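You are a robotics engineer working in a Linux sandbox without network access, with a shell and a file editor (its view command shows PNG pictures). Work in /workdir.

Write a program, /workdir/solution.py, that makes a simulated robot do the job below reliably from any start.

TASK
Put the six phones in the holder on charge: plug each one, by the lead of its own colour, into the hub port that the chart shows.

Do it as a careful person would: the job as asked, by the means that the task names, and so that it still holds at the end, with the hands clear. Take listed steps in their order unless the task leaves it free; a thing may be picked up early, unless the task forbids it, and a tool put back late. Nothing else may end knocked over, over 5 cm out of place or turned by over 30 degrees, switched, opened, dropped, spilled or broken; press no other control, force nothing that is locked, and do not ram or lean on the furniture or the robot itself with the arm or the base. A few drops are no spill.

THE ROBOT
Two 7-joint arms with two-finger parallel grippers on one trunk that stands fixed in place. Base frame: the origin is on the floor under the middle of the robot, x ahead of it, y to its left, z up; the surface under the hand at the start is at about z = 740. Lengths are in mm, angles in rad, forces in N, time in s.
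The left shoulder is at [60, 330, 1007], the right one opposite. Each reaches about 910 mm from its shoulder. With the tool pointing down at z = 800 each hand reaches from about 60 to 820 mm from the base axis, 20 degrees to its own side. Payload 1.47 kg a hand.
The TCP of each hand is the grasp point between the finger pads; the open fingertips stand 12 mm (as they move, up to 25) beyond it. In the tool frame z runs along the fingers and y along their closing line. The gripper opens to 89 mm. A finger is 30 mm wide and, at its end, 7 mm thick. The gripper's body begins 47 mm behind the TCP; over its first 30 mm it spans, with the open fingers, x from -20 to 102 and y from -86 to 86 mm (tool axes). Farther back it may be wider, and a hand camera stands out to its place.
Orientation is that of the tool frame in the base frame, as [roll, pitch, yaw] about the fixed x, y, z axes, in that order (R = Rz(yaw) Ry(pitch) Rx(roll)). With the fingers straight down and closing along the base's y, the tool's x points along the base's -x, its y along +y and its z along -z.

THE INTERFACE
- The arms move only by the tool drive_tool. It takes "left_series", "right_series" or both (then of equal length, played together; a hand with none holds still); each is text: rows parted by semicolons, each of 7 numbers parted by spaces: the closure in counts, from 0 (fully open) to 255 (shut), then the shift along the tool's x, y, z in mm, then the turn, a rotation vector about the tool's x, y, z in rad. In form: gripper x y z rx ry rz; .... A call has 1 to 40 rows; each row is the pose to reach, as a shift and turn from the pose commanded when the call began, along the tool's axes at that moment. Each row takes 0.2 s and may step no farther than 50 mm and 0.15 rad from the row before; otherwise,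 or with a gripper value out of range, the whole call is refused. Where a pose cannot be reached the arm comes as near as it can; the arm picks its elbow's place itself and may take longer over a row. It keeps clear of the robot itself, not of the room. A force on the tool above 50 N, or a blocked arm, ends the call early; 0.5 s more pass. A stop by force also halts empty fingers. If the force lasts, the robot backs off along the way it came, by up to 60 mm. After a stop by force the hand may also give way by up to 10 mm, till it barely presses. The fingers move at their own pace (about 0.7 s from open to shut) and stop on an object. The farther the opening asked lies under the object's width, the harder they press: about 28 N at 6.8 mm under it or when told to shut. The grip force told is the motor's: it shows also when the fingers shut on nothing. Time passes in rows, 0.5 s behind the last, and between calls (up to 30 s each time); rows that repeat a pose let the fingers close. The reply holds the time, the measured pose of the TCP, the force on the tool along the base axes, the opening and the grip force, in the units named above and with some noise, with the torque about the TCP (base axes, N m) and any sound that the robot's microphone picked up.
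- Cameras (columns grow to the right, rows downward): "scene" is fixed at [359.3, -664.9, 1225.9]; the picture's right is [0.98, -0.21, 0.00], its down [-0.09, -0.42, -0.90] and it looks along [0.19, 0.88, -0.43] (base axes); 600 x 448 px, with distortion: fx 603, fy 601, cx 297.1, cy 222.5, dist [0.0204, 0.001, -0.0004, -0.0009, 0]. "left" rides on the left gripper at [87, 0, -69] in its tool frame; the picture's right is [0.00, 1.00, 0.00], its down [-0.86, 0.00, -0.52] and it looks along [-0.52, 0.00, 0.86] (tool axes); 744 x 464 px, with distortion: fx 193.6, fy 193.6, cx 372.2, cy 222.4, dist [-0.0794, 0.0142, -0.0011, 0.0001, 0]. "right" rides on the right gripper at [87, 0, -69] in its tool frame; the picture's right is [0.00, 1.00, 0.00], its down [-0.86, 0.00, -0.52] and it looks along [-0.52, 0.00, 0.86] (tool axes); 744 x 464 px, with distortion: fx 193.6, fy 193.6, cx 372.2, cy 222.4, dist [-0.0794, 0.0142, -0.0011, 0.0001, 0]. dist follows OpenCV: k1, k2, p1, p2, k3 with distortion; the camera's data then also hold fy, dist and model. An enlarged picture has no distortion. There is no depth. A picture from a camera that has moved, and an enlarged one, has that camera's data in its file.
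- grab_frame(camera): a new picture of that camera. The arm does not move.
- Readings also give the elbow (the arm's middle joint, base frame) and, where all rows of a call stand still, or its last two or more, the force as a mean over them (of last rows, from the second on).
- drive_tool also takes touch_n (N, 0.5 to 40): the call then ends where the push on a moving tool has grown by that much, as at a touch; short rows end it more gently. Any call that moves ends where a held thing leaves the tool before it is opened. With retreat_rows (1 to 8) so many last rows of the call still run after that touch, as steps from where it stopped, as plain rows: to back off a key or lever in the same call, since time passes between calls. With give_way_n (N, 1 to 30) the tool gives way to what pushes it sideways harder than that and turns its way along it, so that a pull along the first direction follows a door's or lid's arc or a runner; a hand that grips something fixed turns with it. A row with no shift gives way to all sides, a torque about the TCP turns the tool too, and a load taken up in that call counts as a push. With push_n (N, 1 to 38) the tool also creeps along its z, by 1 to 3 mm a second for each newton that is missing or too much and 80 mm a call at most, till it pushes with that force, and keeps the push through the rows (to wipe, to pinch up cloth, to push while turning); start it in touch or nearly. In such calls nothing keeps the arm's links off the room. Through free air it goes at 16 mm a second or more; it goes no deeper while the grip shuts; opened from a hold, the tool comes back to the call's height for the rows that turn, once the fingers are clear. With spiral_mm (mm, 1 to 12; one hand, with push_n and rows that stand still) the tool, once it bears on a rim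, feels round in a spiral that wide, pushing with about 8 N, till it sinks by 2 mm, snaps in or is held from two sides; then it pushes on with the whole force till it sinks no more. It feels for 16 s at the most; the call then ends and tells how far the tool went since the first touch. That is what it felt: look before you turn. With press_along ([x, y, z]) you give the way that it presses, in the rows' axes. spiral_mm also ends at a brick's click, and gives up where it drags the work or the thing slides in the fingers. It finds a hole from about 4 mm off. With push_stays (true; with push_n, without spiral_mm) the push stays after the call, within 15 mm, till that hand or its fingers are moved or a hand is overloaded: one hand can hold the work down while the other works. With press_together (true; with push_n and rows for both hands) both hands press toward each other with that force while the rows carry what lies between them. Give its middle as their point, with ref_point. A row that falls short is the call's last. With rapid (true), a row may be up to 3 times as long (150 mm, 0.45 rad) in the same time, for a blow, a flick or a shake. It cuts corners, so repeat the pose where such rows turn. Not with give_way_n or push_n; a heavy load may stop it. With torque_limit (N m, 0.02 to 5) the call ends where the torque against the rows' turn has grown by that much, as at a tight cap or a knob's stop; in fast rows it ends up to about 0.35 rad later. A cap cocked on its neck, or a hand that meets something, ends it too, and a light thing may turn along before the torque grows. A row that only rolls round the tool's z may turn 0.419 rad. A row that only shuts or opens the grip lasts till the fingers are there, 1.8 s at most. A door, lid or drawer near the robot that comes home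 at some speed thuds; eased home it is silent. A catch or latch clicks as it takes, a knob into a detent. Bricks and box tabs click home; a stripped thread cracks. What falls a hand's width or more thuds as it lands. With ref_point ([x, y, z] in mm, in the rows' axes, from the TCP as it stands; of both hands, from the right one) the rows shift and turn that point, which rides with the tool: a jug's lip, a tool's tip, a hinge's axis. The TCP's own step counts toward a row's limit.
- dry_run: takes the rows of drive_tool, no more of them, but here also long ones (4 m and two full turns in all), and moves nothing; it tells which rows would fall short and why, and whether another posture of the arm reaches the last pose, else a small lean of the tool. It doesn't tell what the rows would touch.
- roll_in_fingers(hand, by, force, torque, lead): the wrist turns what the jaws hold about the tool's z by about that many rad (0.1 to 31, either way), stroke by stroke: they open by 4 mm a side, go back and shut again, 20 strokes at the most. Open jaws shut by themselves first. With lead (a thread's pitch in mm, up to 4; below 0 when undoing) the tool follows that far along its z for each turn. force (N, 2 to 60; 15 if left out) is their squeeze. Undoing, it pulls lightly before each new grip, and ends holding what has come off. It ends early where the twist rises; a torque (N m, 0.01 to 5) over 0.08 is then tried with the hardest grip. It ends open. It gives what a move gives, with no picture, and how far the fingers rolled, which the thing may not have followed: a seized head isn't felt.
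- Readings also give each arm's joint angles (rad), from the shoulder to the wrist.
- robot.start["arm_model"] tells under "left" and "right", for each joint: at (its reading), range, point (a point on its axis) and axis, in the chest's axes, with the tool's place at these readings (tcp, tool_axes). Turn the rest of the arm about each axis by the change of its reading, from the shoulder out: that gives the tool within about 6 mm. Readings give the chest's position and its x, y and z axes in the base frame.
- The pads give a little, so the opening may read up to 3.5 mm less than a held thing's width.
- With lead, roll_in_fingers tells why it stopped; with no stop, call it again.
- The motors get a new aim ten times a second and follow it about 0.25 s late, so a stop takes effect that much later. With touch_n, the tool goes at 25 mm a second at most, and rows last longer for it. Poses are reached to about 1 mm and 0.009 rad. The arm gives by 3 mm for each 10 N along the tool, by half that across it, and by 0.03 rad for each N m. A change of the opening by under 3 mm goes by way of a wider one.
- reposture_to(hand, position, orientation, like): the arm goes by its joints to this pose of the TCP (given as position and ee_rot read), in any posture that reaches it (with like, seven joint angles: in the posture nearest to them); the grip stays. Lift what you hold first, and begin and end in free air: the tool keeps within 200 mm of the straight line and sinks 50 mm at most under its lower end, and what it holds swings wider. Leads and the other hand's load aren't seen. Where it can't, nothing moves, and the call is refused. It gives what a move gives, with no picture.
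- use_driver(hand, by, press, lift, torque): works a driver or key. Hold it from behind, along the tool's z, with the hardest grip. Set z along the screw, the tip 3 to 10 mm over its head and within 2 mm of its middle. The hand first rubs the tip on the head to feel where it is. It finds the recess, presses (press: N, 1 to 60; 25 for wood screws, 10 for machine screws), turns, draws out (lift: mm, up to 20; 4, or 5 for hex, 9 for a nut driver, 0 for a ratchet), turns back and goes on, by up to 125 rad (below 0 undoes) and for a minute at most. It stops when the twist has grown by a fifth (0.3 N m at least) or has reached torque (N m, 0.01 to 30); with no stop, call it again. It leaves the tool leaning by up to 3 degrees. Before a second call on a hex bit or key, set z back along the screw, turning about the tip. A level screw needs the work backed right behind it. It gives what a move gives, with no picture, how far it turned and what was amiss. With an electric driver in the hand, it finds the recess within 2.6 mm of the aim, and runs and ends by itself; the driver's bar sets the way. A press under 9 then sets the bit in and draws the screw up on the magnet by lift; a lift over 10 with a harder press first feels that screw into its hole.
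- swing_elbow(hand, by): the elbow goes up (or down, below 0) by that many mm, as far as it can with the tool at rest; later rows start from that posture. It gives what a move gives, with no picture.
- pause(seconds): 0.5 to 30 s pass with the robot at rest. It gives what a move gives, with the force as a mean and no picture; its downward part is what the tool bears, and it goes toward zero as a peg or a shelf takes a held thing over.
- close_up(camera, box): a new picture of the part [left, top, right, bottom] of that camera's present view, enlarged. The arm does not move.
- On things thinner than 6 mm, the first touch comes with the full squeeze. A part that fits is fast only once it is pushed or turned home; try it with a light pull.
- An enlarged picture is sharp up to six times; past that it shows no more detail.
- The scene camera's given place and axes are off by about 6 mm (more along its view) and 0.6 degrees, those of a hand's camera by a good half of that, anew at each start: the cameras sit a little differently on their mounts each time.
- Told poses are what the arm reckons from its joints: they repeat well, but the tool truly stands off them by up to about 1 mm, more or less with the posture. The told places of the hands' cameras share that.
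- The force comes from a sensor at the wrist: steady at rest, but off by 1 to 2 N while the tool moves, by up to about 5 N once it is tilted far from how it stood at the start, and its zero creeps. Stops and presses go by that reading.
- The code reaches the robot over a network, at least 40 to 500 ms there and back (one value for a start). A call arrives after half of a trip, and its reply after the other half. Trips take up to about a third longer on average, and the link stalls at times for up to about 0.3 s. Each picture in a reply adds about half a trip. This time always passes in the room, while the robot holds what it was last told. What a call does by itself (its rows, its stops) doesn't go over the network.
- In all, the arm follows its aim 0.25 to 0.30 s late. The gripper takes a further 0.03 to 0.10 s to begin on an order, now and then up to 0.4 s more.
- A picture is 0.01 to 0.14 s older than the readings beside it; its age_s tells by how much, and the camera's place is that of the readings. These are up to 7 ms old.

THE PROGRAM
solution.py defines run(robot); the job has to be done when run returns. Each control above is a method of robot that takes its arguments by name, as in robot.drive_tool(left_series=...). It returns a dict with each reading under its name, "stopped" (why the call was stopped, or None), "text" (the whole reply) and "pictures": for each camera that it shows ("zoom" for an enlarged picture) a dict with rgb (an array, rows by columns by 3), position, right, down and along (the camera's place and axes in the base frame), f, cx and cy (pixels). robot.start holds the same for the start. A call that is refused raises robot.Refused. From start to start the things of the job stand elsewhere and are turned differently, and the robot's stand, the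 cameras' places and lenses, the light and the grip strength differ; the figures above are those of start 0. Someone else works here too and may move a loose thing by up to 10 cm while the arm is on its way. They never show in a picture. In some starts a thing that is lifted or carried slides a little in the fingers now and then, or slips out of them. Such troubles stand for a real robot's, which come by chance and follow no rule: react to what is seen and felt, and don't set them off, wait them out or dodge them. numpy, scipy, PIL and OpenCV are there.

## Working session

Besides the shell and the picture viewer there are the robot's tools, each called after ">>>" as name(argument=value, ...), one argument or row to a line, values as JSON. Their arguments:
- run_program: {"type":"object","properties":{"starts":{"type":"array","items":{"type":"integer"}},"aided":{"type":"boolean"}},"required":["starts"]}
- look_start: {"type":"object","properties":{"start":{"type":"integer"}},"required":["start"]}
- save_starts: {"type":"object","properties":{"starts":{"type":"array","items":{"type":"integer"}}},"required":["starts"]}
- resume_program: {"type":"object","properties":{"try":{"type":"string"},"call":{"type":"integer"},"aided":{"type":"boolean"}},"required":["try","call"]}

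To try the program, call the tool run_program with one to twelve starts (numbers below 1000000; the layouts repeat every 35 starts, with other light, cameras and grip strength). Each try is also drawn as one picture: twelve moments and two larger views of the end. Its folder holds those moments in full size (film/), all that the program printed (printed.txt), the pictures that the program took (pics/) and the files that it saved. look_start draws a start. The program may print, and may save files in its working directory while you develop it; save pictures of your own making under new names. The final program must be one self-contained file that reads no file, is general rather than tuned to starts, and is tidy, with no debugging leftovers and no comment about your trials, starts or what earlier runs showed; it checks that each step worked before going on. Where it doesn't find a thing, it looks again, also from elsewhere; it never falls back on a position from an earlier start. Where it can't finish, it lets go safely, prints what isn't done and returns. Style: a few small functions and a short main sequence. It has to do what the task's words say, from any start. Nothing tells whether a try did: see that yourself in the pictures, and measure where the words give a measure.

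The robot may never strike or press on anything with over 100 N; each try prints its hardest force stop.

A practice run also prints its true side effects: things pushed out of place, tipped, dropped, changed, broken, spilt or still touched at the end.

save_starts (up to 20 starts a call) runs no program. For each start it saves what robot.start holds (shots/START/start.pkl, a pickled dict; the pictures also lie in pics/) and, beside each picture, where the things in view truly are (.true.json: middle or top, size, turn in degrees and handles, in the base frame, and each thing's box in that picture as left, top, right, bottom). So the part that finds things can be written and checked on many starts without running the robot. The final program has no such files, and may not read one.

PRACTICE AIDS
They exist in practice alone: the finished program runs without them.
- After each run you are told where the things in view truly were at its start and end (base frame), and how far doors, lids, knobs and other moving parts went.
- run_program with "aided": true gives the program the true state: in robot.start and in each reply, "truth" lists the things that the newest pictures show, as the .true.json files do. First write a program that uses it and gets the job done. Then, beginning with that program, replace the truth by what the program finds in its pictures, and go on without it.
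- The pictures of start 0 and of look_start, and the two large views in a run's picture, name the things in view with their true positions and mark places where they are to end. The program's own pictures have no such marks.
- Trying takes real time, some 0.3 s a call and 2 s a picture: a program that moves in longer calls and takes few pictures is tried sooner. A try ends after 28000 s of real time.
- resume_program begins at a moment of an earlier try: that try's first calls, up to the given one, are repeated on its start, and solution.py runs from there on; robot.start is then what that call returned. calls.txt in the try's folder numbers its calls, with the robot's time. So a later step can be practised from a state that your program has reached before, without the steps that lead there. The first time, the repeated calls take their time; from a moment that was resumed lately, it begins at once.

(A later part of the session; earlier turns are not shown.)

View /workdir/tmp/m0.png

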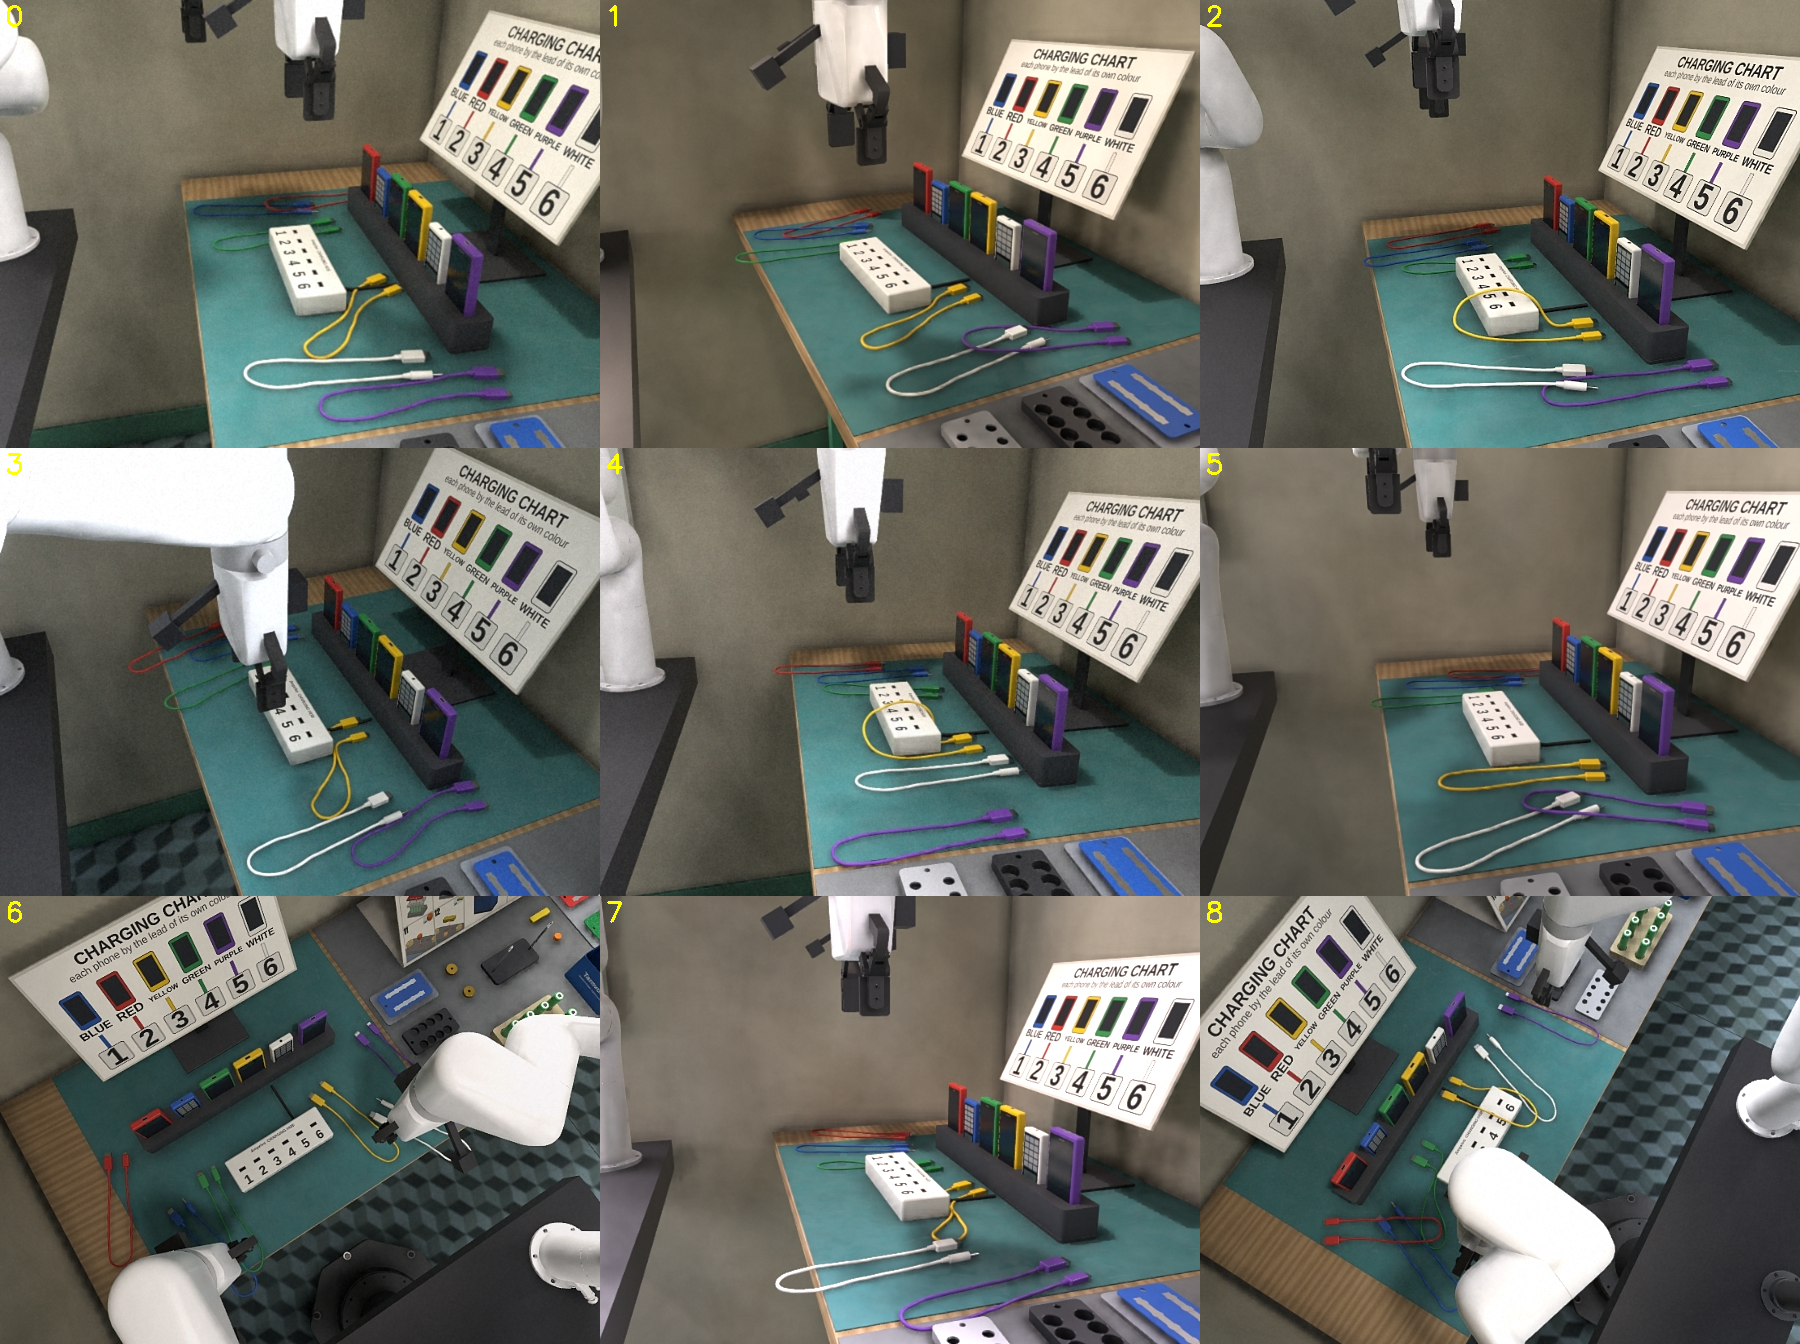

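View /workdir/tmp/m1.png

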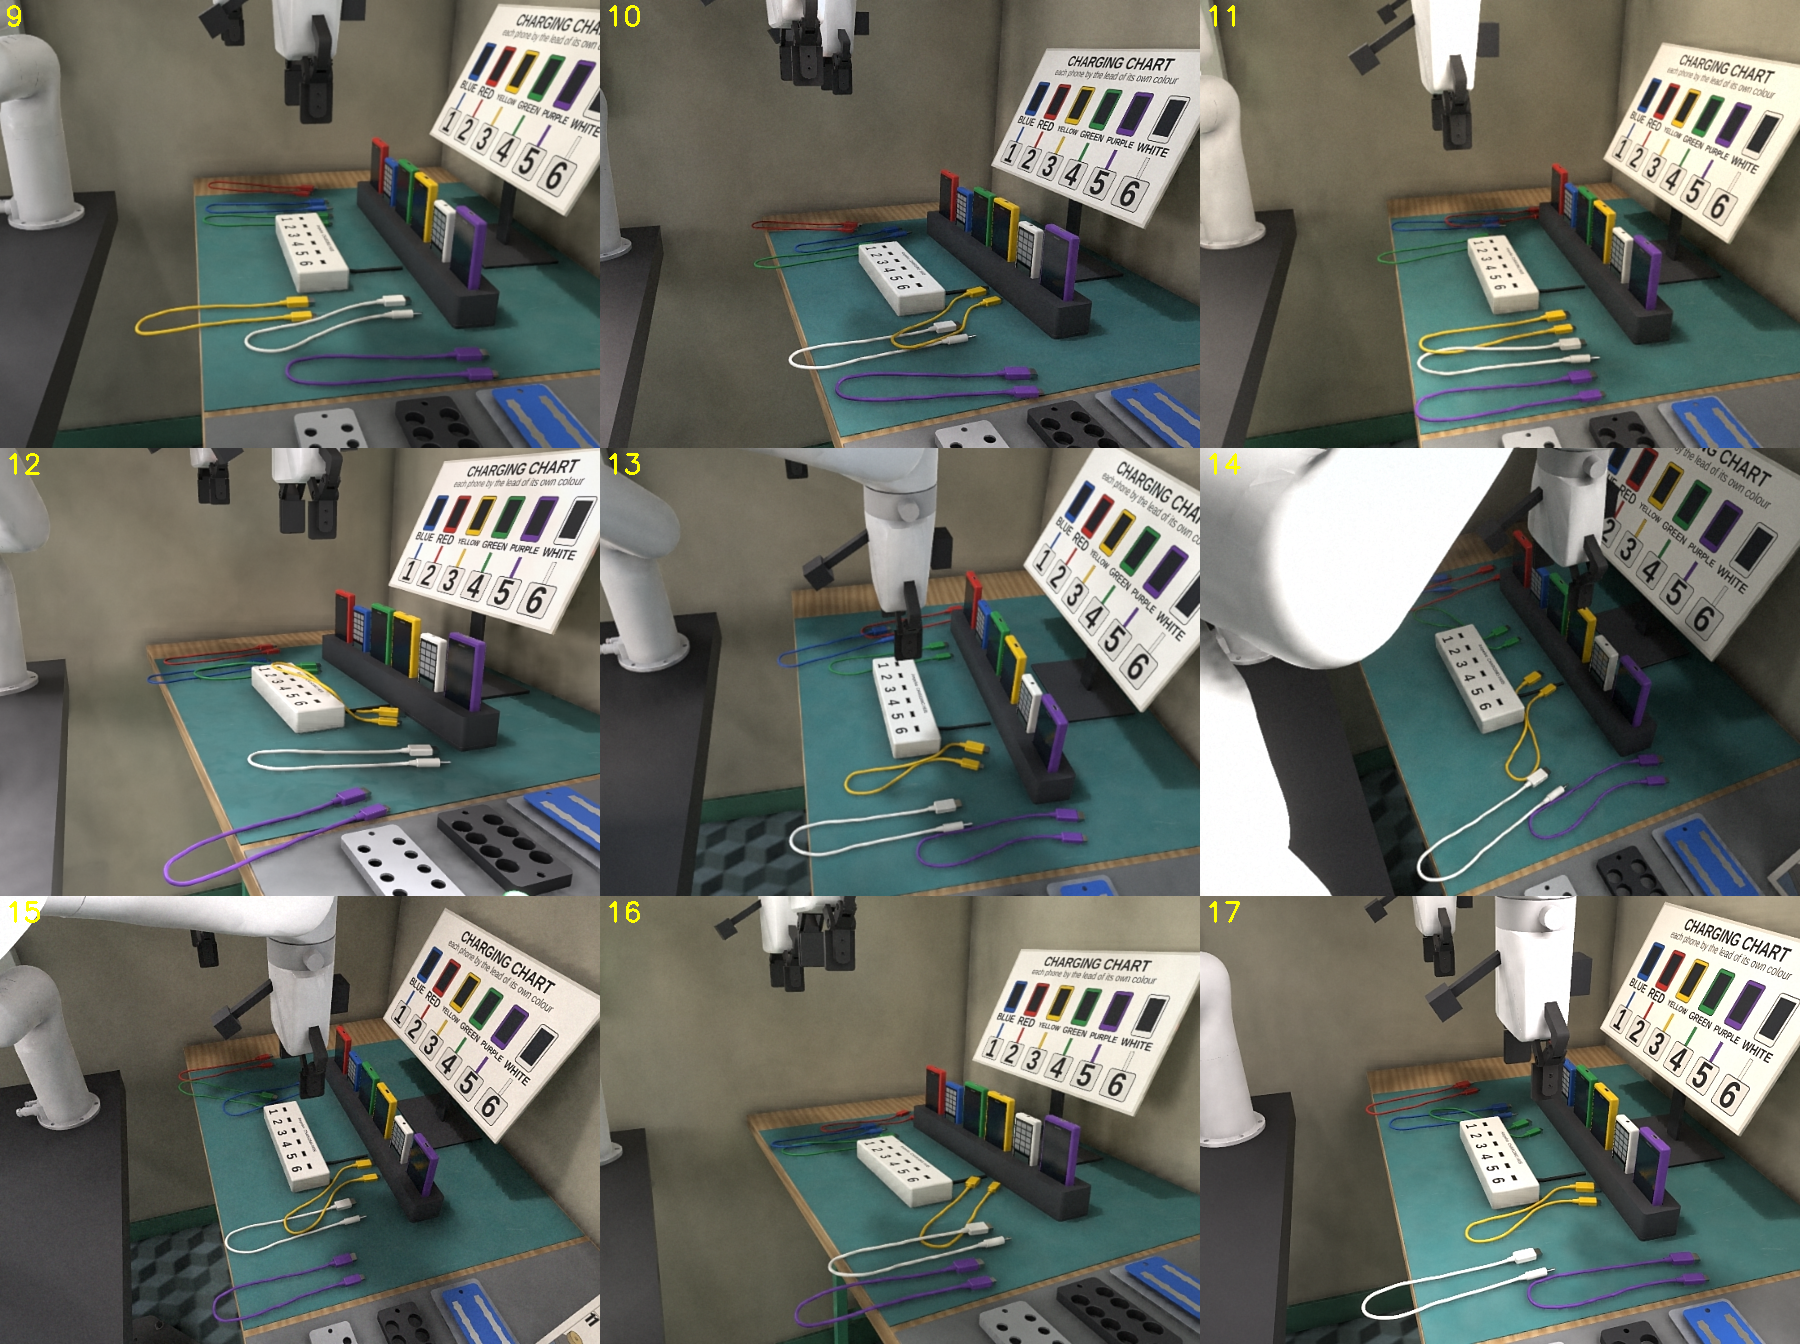

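View /workdir/tmp/m2.png

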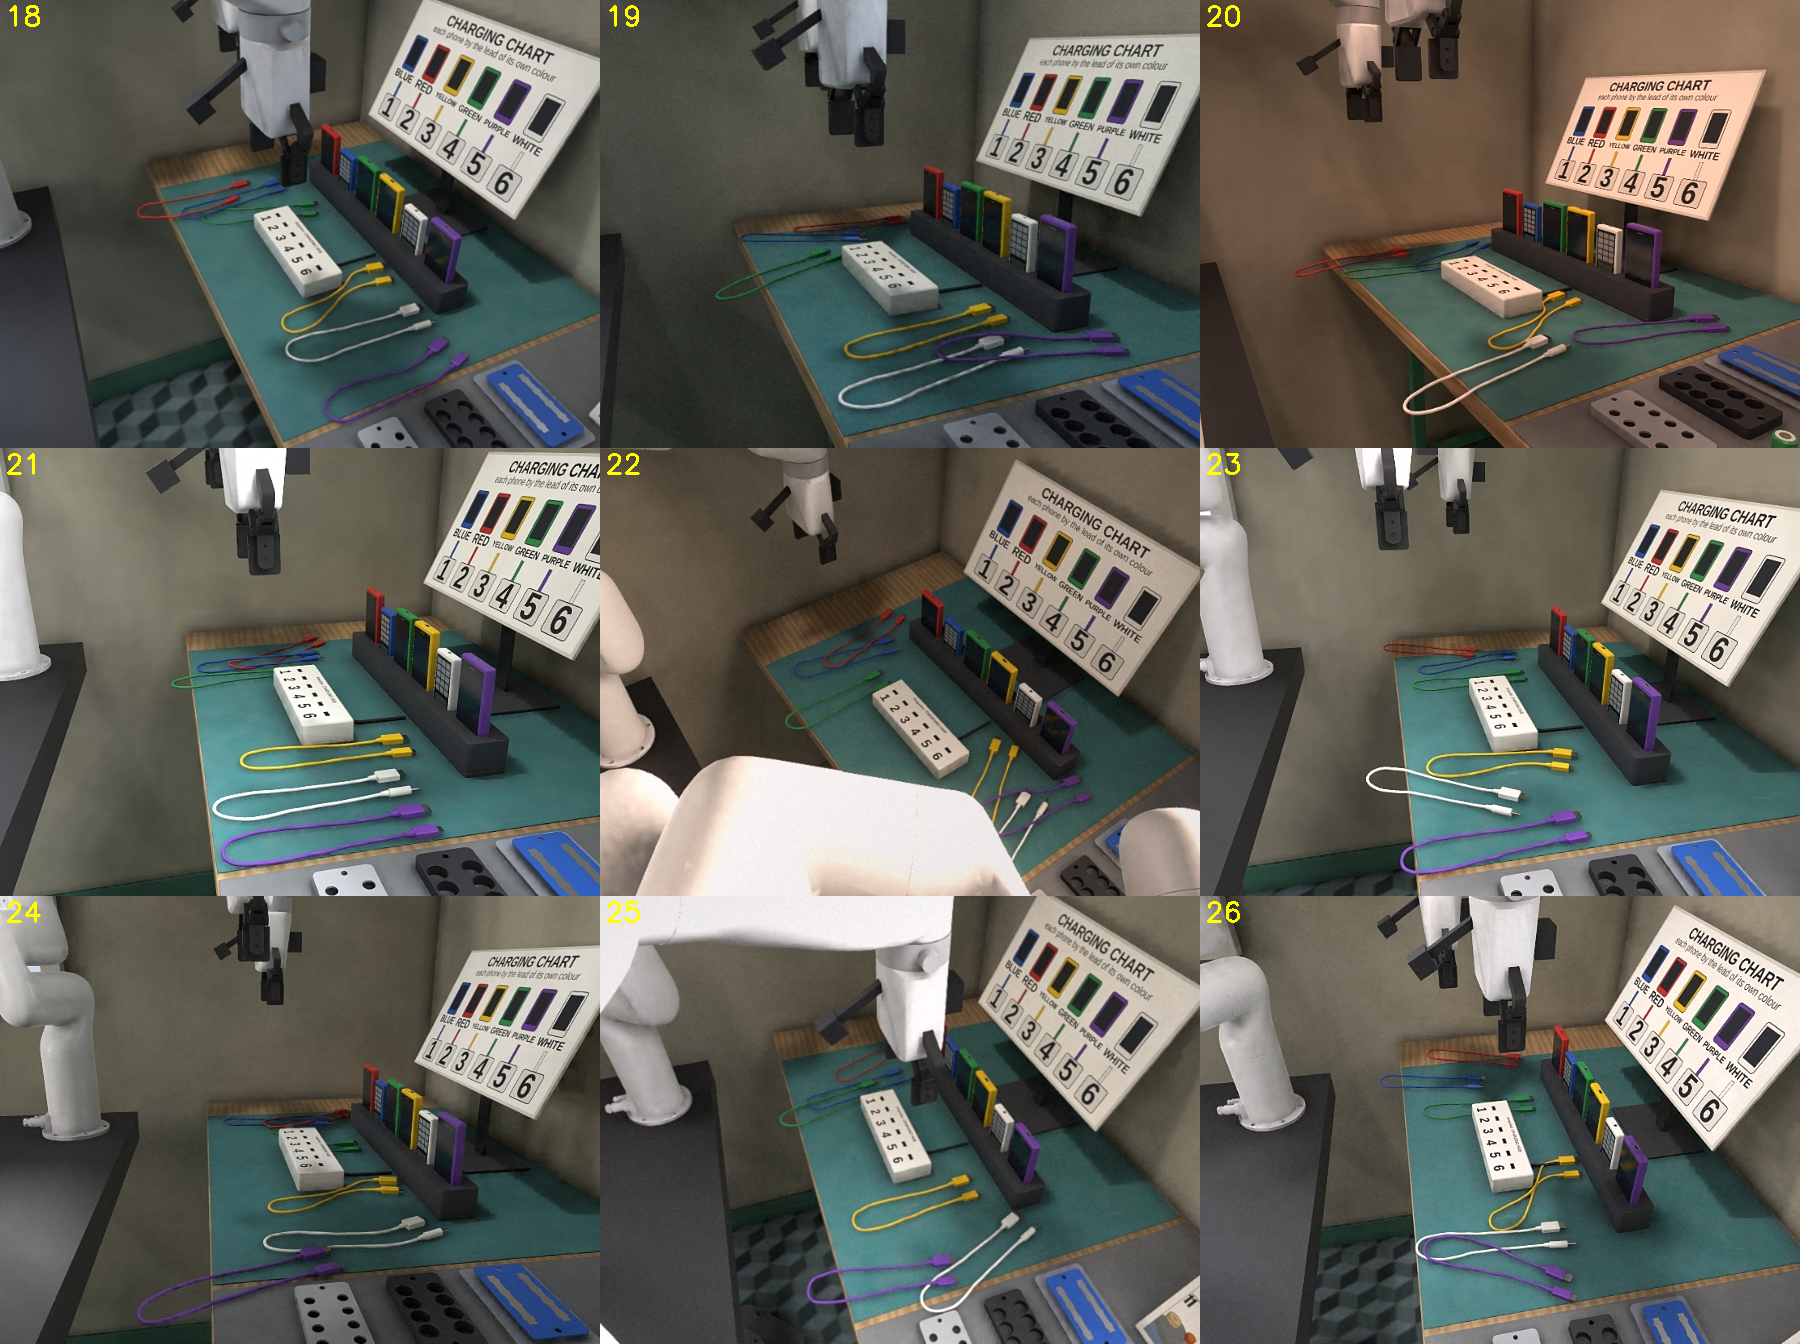

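View /workdir/tmp/m3.png

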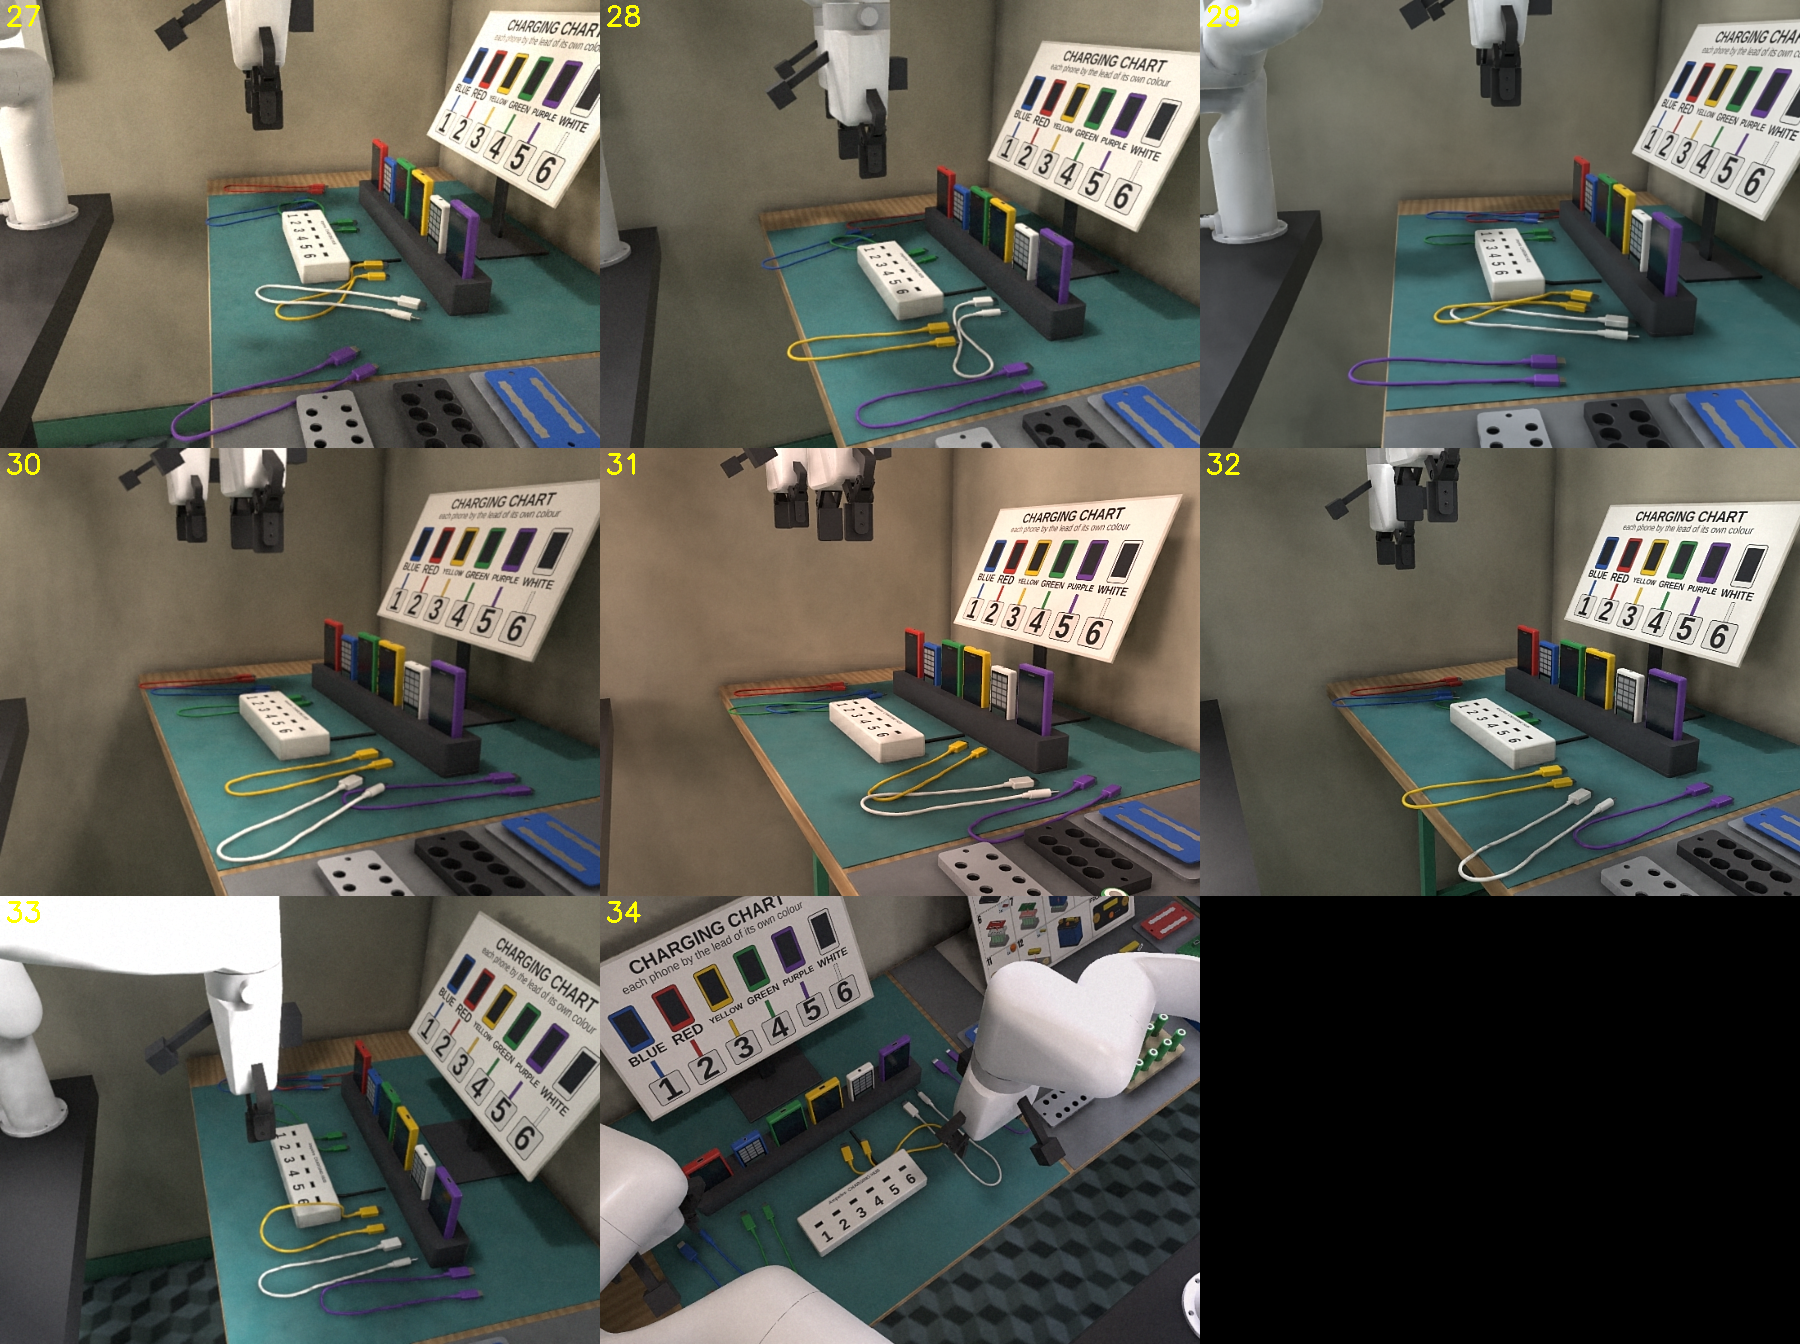

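```bash
cd /workdir; cat > base.py <<'E'
import time, pickle
import numpy as np, cv2
from scipy.spatial.transform import Rotation as Rot

def pose(r, h):
    return np.array(r[h+'_position'], float), Rot.from_euler('xyz', r[h+'_ee_rot']).as_matrix()

def frame(z, x):
    z=np.array(z,float); z/=np.linalg.norm(z)
    x=np.array(x,float); x=x-z*(x@z); x/=np.linalg.norm(x)
    return np.column_stack([x,np.cross(z,x),z])

class Bot:
    def __init__(s, robot):
        s.robot=robot; s.r=robot.start; s.grip={'left':0,'right':0}; s.n=0
    def rows(s,h,way,step=45,turn=0.14,grip=None):
        p0,R0=pose(s.r,h); p,R=p0,R0; out=[]
        g=s.grip[h] if grip is None else grip
        for q,Q in way:
            q=np.array(q,float)
            rv=Rot.from_matrix(R.T@Q).as_rotvec()
            n=max(1,int(np.ceil(max(np.linalg.norm(q-p)/step,np.linalg.norm(rv)/turn))))
            for i in range(1,n+1):
                pi=p+(q-p)*i/n; Ri=R@Rot.from_rotvec(rv*i/n).as_matrix()
                out.append([g,*(R0.T@(pi-p0)),*Rot.from_matrix(R0.T@Ri).as_rotvec()])
            p,R=q,Q
        return out
    def go(s,h,way,step=45,turn=0.14,grip=None,hold=0,**kw):
        if grip is not None: s.grip[h]=grip
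        rows=s.rows(h,way,step,turn)
        rows+= [rows[-1]]*hold
        txt='; '.join('%d '%r[0]+' '.join('%.4f'%v for v in r[1:]) for r in rows)
        t=time.time()
        s.r=s.robot.drive_tool(**{h+'_series':txt},**kw)
        p,R=pose(s.r,h)
        print('go',h,len(rows),'t',s.r['t'],'p',p,'err',np.round(p-way[-1][0],1),np.round(Rot.from_matrix(R.T@way[-1][1]).as_rotvec(),3),'F',s.r[h+'_force'],'w',s.r[h+'_width'],'stop',s.r['stopped'],list(s.r.get('pictures',{})),'rt %.1f'%(time.time()-t))
        return s.r
    def save(s,name,pic):
        pickle.dump(dict(pic),open(name+'.pkl','wb'))
        cv2.imwrite(name+'.png',np.asarray(pic['rgb'])[...,::-1])
    def snap(s,name,cam):
        r=s.robot.grab_frame(camera=cam); s.save(name,r['pictures'][cam]); return r['pictures'][cam]
    def zoom(s,name,cam,box):
        t=time.time()
        r=s.robot.close_up(camera=cam,box=[int(v) for v in box]); pic=r['pictures']['zoom']; s.save(name,pic)
        print(name,pic['rgb'].shape,{k:v for k,v in pic.items() if k!='rgb'},'rt %.1f'%(time.time()-t)); return pic

def project(pic,P):
    d=np.asarray(P,float)-pic['position']
    z=d@np.array(pic['along']); x=d@np.array(pic['right'])/z; y=d@np.array(pic['down'])/z
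    k=pic.get('dist')
    if k is not None:
        r2=x*x+y*y; f=1+k[0]*r2+k[1]*r2*r2+k[4]*r2**3
        x,y=x*f+2*k[2]*x*y+k[3]*(r2+2*x*x), y*f+k[2]*(r2+2*y*y)+2*k[3]*x*y
    return np.stack([pic['cx']+pic['f']*x,pic['cy']+pic.get('fy',pic['f'])*y],-1)
E
cat > ex.py <<'E'
def run(robot):
    b=Bot(robot)
    D=frame([0,0,-1],[-1,0,0])
    r=b.go('right',[([480,-120,1000],D)])
    print(r['text'])
    def zoomat(name,cam,P,half):
        pic=b.snap(name+'_full',cam)
        u,v=project(pic,P)
        b.zoom(name,cam,[u-half*1.6,v-half,u+half*1.6,v+half])
    b.go('right',[([600,-120,830],D)])
    zoomat('white','right',[630,-116,744],40)
    b.go('right',[([680,-160,830],D)])
    zoomat('purple','right',[700,-160,744],40)
    b.go('right',[([500,-200,1000],D)])
    b.go('left',[([600,150,1000],D),([600,150,850],D)])
    zoomat('hub','left',[570,150,770],90)
    zoomat('hub2','left',[570,150,770],39)
    b.go('left',[([600,150,930],D),([740,150,930],D)])
    zoomat('ph','left',[720,150,850],90)
    b.snap('scene','scene')
    b.zoom('scene_z','scene',[250,30,450,180])
E
cat base.py ex.py > solution.py
```

```text
(no output)
```

>>> run_program(
  starts=[0],
  aided=true,
)

```text
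start 0: the program ran to its end; ended at 13 s after 18 calls; force stops 0; side effects: none; picture: runs/004_start0/film.png
truly, at the start (base frame, mm): red charging lead middle [612.0, 402.0, 743.0]; red wide plug middle [728.0, 427.0, 744.0], turned -86.0 degrees; red small plug middle [730.0, 391.0, 744.0], turned -86.0 degrees; blue charging lead middle [477.0, 390.0, 742.0]; blue wide plug middle [598.0, 386.0, 744.0], turned -101.0 degrees; blue small plug middle [594.0, 350.0, 745.0], turned -101.0 degrees; green charging lead middle [501.0, 265.0, 742.0]; green wide plug middle [615.0, 301.0, 744.0], turned -81.0 degrees; green small plug middle [621.0, 266.0, 744.0], turned -81.0 degrees; yellow charging lead middle [564.0, -6.0, 742.0]; yellow wide plug middle [643.0, 87.0, 744.0], turned -68.0 degrees; yellow small plug middle [656.0, 54.0, 744.0], turned -68.0 degrees; white charging lead middle [507.0, -99.0, 742.0]; white wide plug middle [627.0, -98.0, 744.0], turned -98.0 degrees; white small plug middle [625.0, -134.0, 745.0], turned -98.0 degrees; purple charging lead middle [579.0, -159.0, 742.0]
truly, at the end (base frame, mm): red charging lead middle [612.0, 402.0, 743.0]; red wide plug middle [728.0, 427.0, 744.0], turned -86.0 degrees; blue charging lead middle [477.0, 390.0, 742.0]; blue wide plug middle [598.0, 386.0, 744.0], turned -101.0 degrees; blue small plug middle [594.0, 350.0, 745.0], turned -101.0 degrees; green charging lead middle [501.0, 265.0, 742.0]; green wide plug middle [615.0, 301.0, 744.0], turned -81.0 degrees; green small plug middle [621.0, 266.0, 744.0], turned -81.0 degrees; yellow charging lead middle [564.0, -6.0, 742.0]; yellow wide plug middle [643.0, 87.0, 744.0], turned -68.0 degrees; yellow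 small plug middle [656.0, 54.0, 744.0], turned -68.0 degrees; white charging lead middle [507.0, -99.0, 742.0]; white wide plug middle [627.0, -98.0, 744.0], turned -98.0 degrees; white small plug middle [625.0, -134.0, 745.0], turned -98.0 degrees; purple charging lead middle [579.0, -159.0, 742.0]; purple wide plug middle [700.0, -146.0, 744.0], turned -102.0 degrees
ht_joint angles: [0.187, -0.024, 0.274, 1.972, 0.007, 1.19, -2.683]
right_elbow: [100.0, -307.7, 1301.1]
right joints allow a turn about the tool's z of: [5.585, -0.349]
chest position: [-0.2, -0.1, 1007.0]
chest axes: [[1.0, 0.0, 0.0001], [0.0, 1.0, 0.0], [-0.0001, 0.0, 1.0]]
go right 5 t 3.0 p [ 599.6 -119.5  830. ] err [-0.4  0.5  0. ] [-0.002 -0.002 -0.002] F [0.6, 0.1, 0.0] w 88.7 stop None [] rt 1.6
white (462, 744, 3) {'position': array([ 514.6, -119.6,  899.9]), 'right': array([ 0.002 ,  1.    , -0.0018]), 'down': array([ 8.554e-01, -7.000e-04,  5.180e-01]), 'along': array([ 0.518 , -0.0026, -0.8554]), 'f': 1099.5, 'cx': 349.5, 'cy': 128.5, 'age_s': 0.014} rt 1.1
go right 3 t 4.6 p [ 681.3 -160.   830.6] err [1.3 0.  0.6] [-0.    -0.    -0.002] F [0.3, 0.0, 0.4] w 88.7 stop None [] rt 1.2
purple (462, 744, 3) {'position': array([ 595.3, -160.2,  899.7]), 'right': array([ 0.0019,  1.    , -0.0019]), 'down': array([ 8.551e-01, -7.000e-04,  5.184e-01]), 'along': array([ 0.5184, -0.0026, -0.8551]), 'f': 1104.1, 'cx': 372.9, 'cy': 174.6, 'age_s': 0.029} rt 1.0
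go right 6 t 7.0 p [ 499.2 -200.9  999.5] err [-0.8 -0.9 -0.5] [-0.     0.005 -0.003] F [0.2, 0.0, 0.1] w 88.7 stop None [] rt 1.6
go left 11 t 9.8 p [600.4 150.  850.2] err [0.4 0.  0.2] [-0.    -0.002 -0.006] F [0.0, 0.0, -0.4] w 88.7 stop None [] rt 2.6
hub (462, 744, 3) {'position': array([514.1, 149.9, 919.7]), 'right': array([ 0.005 ,  1.    , -0.0017]), 'down': array([ 0.857 , -0.0034,  0.5154]), 'along': array([ 0.5154, -0.0041, -0.857 ]), 'f': 465.0, 'cx': 372.7, 'cy': 325.9, 'age_s': 0.043} rt 1.4
hub2 (462, 744, 3) {'position': array([514.1, 150. , 920. ]), 'right': array([ 0.0048,  1.    , -0.0018]), 'down': array([ 0.8568, -0.0032,  0.5158]), 'along': array([ 0.5158, -0.0041, -0.8568]), 'f': 1125.9, 'cx': 370.3, 'cy': 446.6, 'age_s': 0.036} rt 1.0
go left 6 t 12.3 p [724.9 150.2 931.3] err [-15.1   0.2   1.3] [0.002 0.002 0.006] F [-0.2, -0.3, 0.0] w 88.7 stop None [] rt 1.5
ph (462, 744, 3) {'position': array([ 638.8,  149.5, 1000. ]), 'right': array([-0.0041,  1.    , -0.0011]), 'down': array([0.8538, 0.0041, 0.5206]), 'along': array([ 0.5206,  0.0011, -0.8538]), 'f': 467.2, 'cx': 375.3, 'cy': 257.6, 'age_s': 0.025} rt 1.5
scene_z (447, 600, 3) {'position': array([ 359.3, -664.9, 1225.9]), 'right': array([ 0.977 , -0.2132,  0.    ]), 'down': array([-0.0924, -0.4234, -0.9012]), 'along': array([ 0.1922,  0.8805, -0.4333]), 'f': 1795.3, 'cx': 142.5, 'cy': 573.4, 'age_s': 0.033} rt 0.9
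```

```bash
cd /workdir; ls -R runs/004_start0 | head -70; head -40 runs/004_start0/printed.txt; cat runs/004_start0/calls.txt | cut -c1-200; cat > mm.py <<'E'
import sys,cv2,numpy as np
# mm.py out ncols scale files...
out,nc,sc=sys.argv[1],int(sys.argv[2]),float(sys.argv[3]); fs=sys.argv[4:]
ims=[cv2.imread(f) for f in fs]
H=max(i.shape[0] for i in ims); W=max(i.shape[1] for i in ims)
t=[]
for f,i in zip(fs,ims):
    c=np.zeros((H,W,3),np.uint8); c[:i.shape[0],:i.shape[1]]=i
    c=cv2.resize(c,None,fx=sc,fy=sc,interpolation=cv2.INTER_AREA if sc<1 else cv2.INTER_CUBIC)
    cv2.putText(c,f.split('/')[-1][:-4],(3,14),0,0.5,(0,255,255),1); t.append(c)
while len(t)%nc: t.append(np.zeros_like(t[0]))
cv2.imwrite(out,np.vstack([np.hstack(t[j:j+nc]) for j in range(0,len(t),nc)]))
E
```

```text
runs/004_start0:
calls.txt
film
film.png
hub.pkl
hub.png
hub2.pkl
hub2.png
hub2_full.pkl
hub2_full.png
hub_full.pkl
hub_full.png
ph.pkl
ph.png
ph_full.pkl
ph_full.png
pics
printed.txt
purple.pkl
purple.png
purple_full.pkl
purple_full.png
scene.pkl
scene.png
scene_z.pkl
scene_z.png
solution.py
white.pkl
white.png
white_full.pkl
white_full.png

runs/004_start0/film:
00_0s.png
01_0s.png
02_7s.png
03_7s.png
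04_7s.png
05_12s.png
06_12s.png
07_13s.png
08_13s.png
09_13s.png
10_13s.png
11_13s.png

runs/004_start0/pics:
000_left.json
000_left.png
000_right.json
000_right.png
000_scene.json
000_scene.png
003_right.json
003_right.png
004_zoom.json
004_zoom.png
006_right.json
006_right.png
007_zoom.json
007_zoom.png
011_left.json
011_left.png
012_zoom.json
012_zoom.png
013_left.json
013_left.png
014_zoom.json
014_zoom.png
017_left.json
go right 3 t 1.2 p [ 479.6 -120.5  999.8] err [-0.4 -0.5 -0.2] [0.002 0.002 0.   ] F [0.2, 0.3, -0.2] w 88.7 stop None [] rt 0.9
t: 1.2
left_position: [405.9, 346.0, 1082.4]
left_ee_rot: [-3.138, -0.002, 3.138]
left_force: [-0.1, 0.1, -0.1]
left_wrist_torque: [-0.01, -0.01, 0.0]
left_width: 88.7
left_grip_force: 0.1
left_joint angles: [-1.752, -1.208, 0.827, 2.04, 0.852, 1.99, 2.185]
left_elbow: [145.0, 79.7, 1144.2]
right_position: [479.6, -120.5, 999.8]
right_ee_rot: [3.14, 0.002, 3.142]
right_force: [0.2, 0.3, -0.2]
right_wrist_torque: [-0.05, 0.05, -0.01]
right_width: 88.7
right_grip_force: 0.0
right_joint angles: [0.187, -0.024, 0.274, 1.972, 0.007, 1.19, -2.683]
right_elbow: [100.0, -307.7, 1301.1]
right joints allow a turn about the tool's z of: [5.585, -0.349]
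chest position: [-0.2, -0.1, 1007.0]
chest axes: [[1.0, 0.0, 0.0001], [0.0, 1.0, 0.0], [-0.0001, 0.0, 1.0]]
go right 5 t 3.0 p [ 599.6 -119.5  830. ] err [-0.4  0.5  0. ] [-0.002 -0.002 -0.002] F [0.6, 0.1, 0.0] w 88.7 stop None [] rt 1.6
white (462, 744, 3) {'position': array([ 514.6, -119.6,  899.9]), 'right': array([ 0.002 ,  1.    , -0.0018]), 'down': array([ 8.554e-01, -7.000e-04,  5.180e-01]), 'along': array([ 0.518 , -0.0026, -0.8554]), 'f': 1099.5, 'cx': 349.5, 'cy': 128.5, 'age_s': 0.014} rt 1.1
go right 3 t 4.6 p [ 681.3 -160.   830.6] err [1.3 0.  0.6] [-0.    -0.    -0.002] F [0.3, 0.0, 0.4] w 88.7 stop None [] rt 1.2
purple (462, 744, 3) {'position': array([ 595.3, -160.2,  899.7]), 'right': array([ 0.0019,  1.    , -0.0019]), 'down': array([ 8.551e-01, -7.000e-04,  5.184e-01]), 'along': array([ 0.5184, -0.0026, -0.8551]), 'f': 1104.1, 'cx': 372.9, 'cy': 174.6, 'age_s': 0.029} rt 1.0
go right 6 t 7.0 p [ 499.2 -200.9  999.5] err [-0.8 -0.9 -0.5] [-0.     0.005 -0.003] F [0.2, 0.0, 0.1] w 88.7 stop None [] rt 1.6
go left 11 t 9.8 p [600.4 150.  850.2] err [0.4 0.  0.2] [-0.    -0.002 -0.006] F [0.0, 0.0, -0.4] w 88.7 stop None [] rt 2.6
hub (462, 744, 3) {'position': array([514.1, 149.9, 919.7]), 'right': array([ 0.005 ,  1.    , -0.0017]), 'down': array([ 0.857 , -0.0034,  0.5154]), 'along': array([ 0.5154, -0.0041, -0.857 ]), 'f': 465.0, 'cx': 372.7, 'cy': 325.9, 'age_s': 0.043} rt 1.4
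hub2 (462, 744, 3) {'position': array([514.1, 150. , 920. ]), 'right': array([ 0.0048,  1.    , -0.0018]), 'down': array([ 0.8568, -0.0032,  0.5158]), 'along': array([ 0.5158, -0.0041, -0.8568]), 'f': 1125.9, 'cx': 370.3, 'cy': 446.6, 'age_s': 0.036} rt 1.0
go left 6 t 12.3 p [724.9 150.2 931.3] err [-15.1   0.2   1.3] [0.002 0.002 0.006] F [-0.2, -0.3, 0.0] w 88.7 stop None [] rt 1.5
ph (462, 744, 3) {'position': array([ 638.8,  149.5, 1000. ]), 'right': array([-0.0041,  1.    , -0.0011]), 'down': array([0.8538, 0.0041, 0.5206]), 'along': array([ 0.5206,  0.0011, -0.8538]), 'f': 467.2, 'cx': 375.3, 'cy': 257.6, 'age_s': 0.025} rt 1.5
scene_z (447, 600, 3) {'position': array([ 359.3, -664.9, 1225.9]), 'right': array([ 0.977 , -0.2132,  0.    ]), 'down': array([-0.0924, -0.4234, -0.9012]), 'along': array([ 0.1922,  0.8805, -0.4333]), 'f': 1795.3, 'cx': 142.5, 'cy': 573.4, 'age_s': 0.033} rt 0.9
1 1.2 s drive_tool
2 3.0 s drive_tool
3 3.1 s grab_frame
4 3.3 s close_up
5 4.6 s drive_tool
6 4.7 s grab_frame
7 4.9 s close_up
8 7.0 s drive_tool
9 9.8 s drive_tool
10 9.9 s grab_frame
11 10.1 s close_up
12 10.3 s grab_frame
13 10.4 s close_up
14 12.3 s drive_tool
15 12.4 s grab_frame
16 12.7 s close_up
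17 12.9 s grab_frame
18 13.0 s close_up
```

```bash
cd /workdir; R=runs/004_start0; python3 mm.py tmp/a.png 2 1 $R/white.png $R/purple.png $R/hub.png $R/hub2.png $R/ph.png $R/scene_z.png
```

```text
(no output)
```

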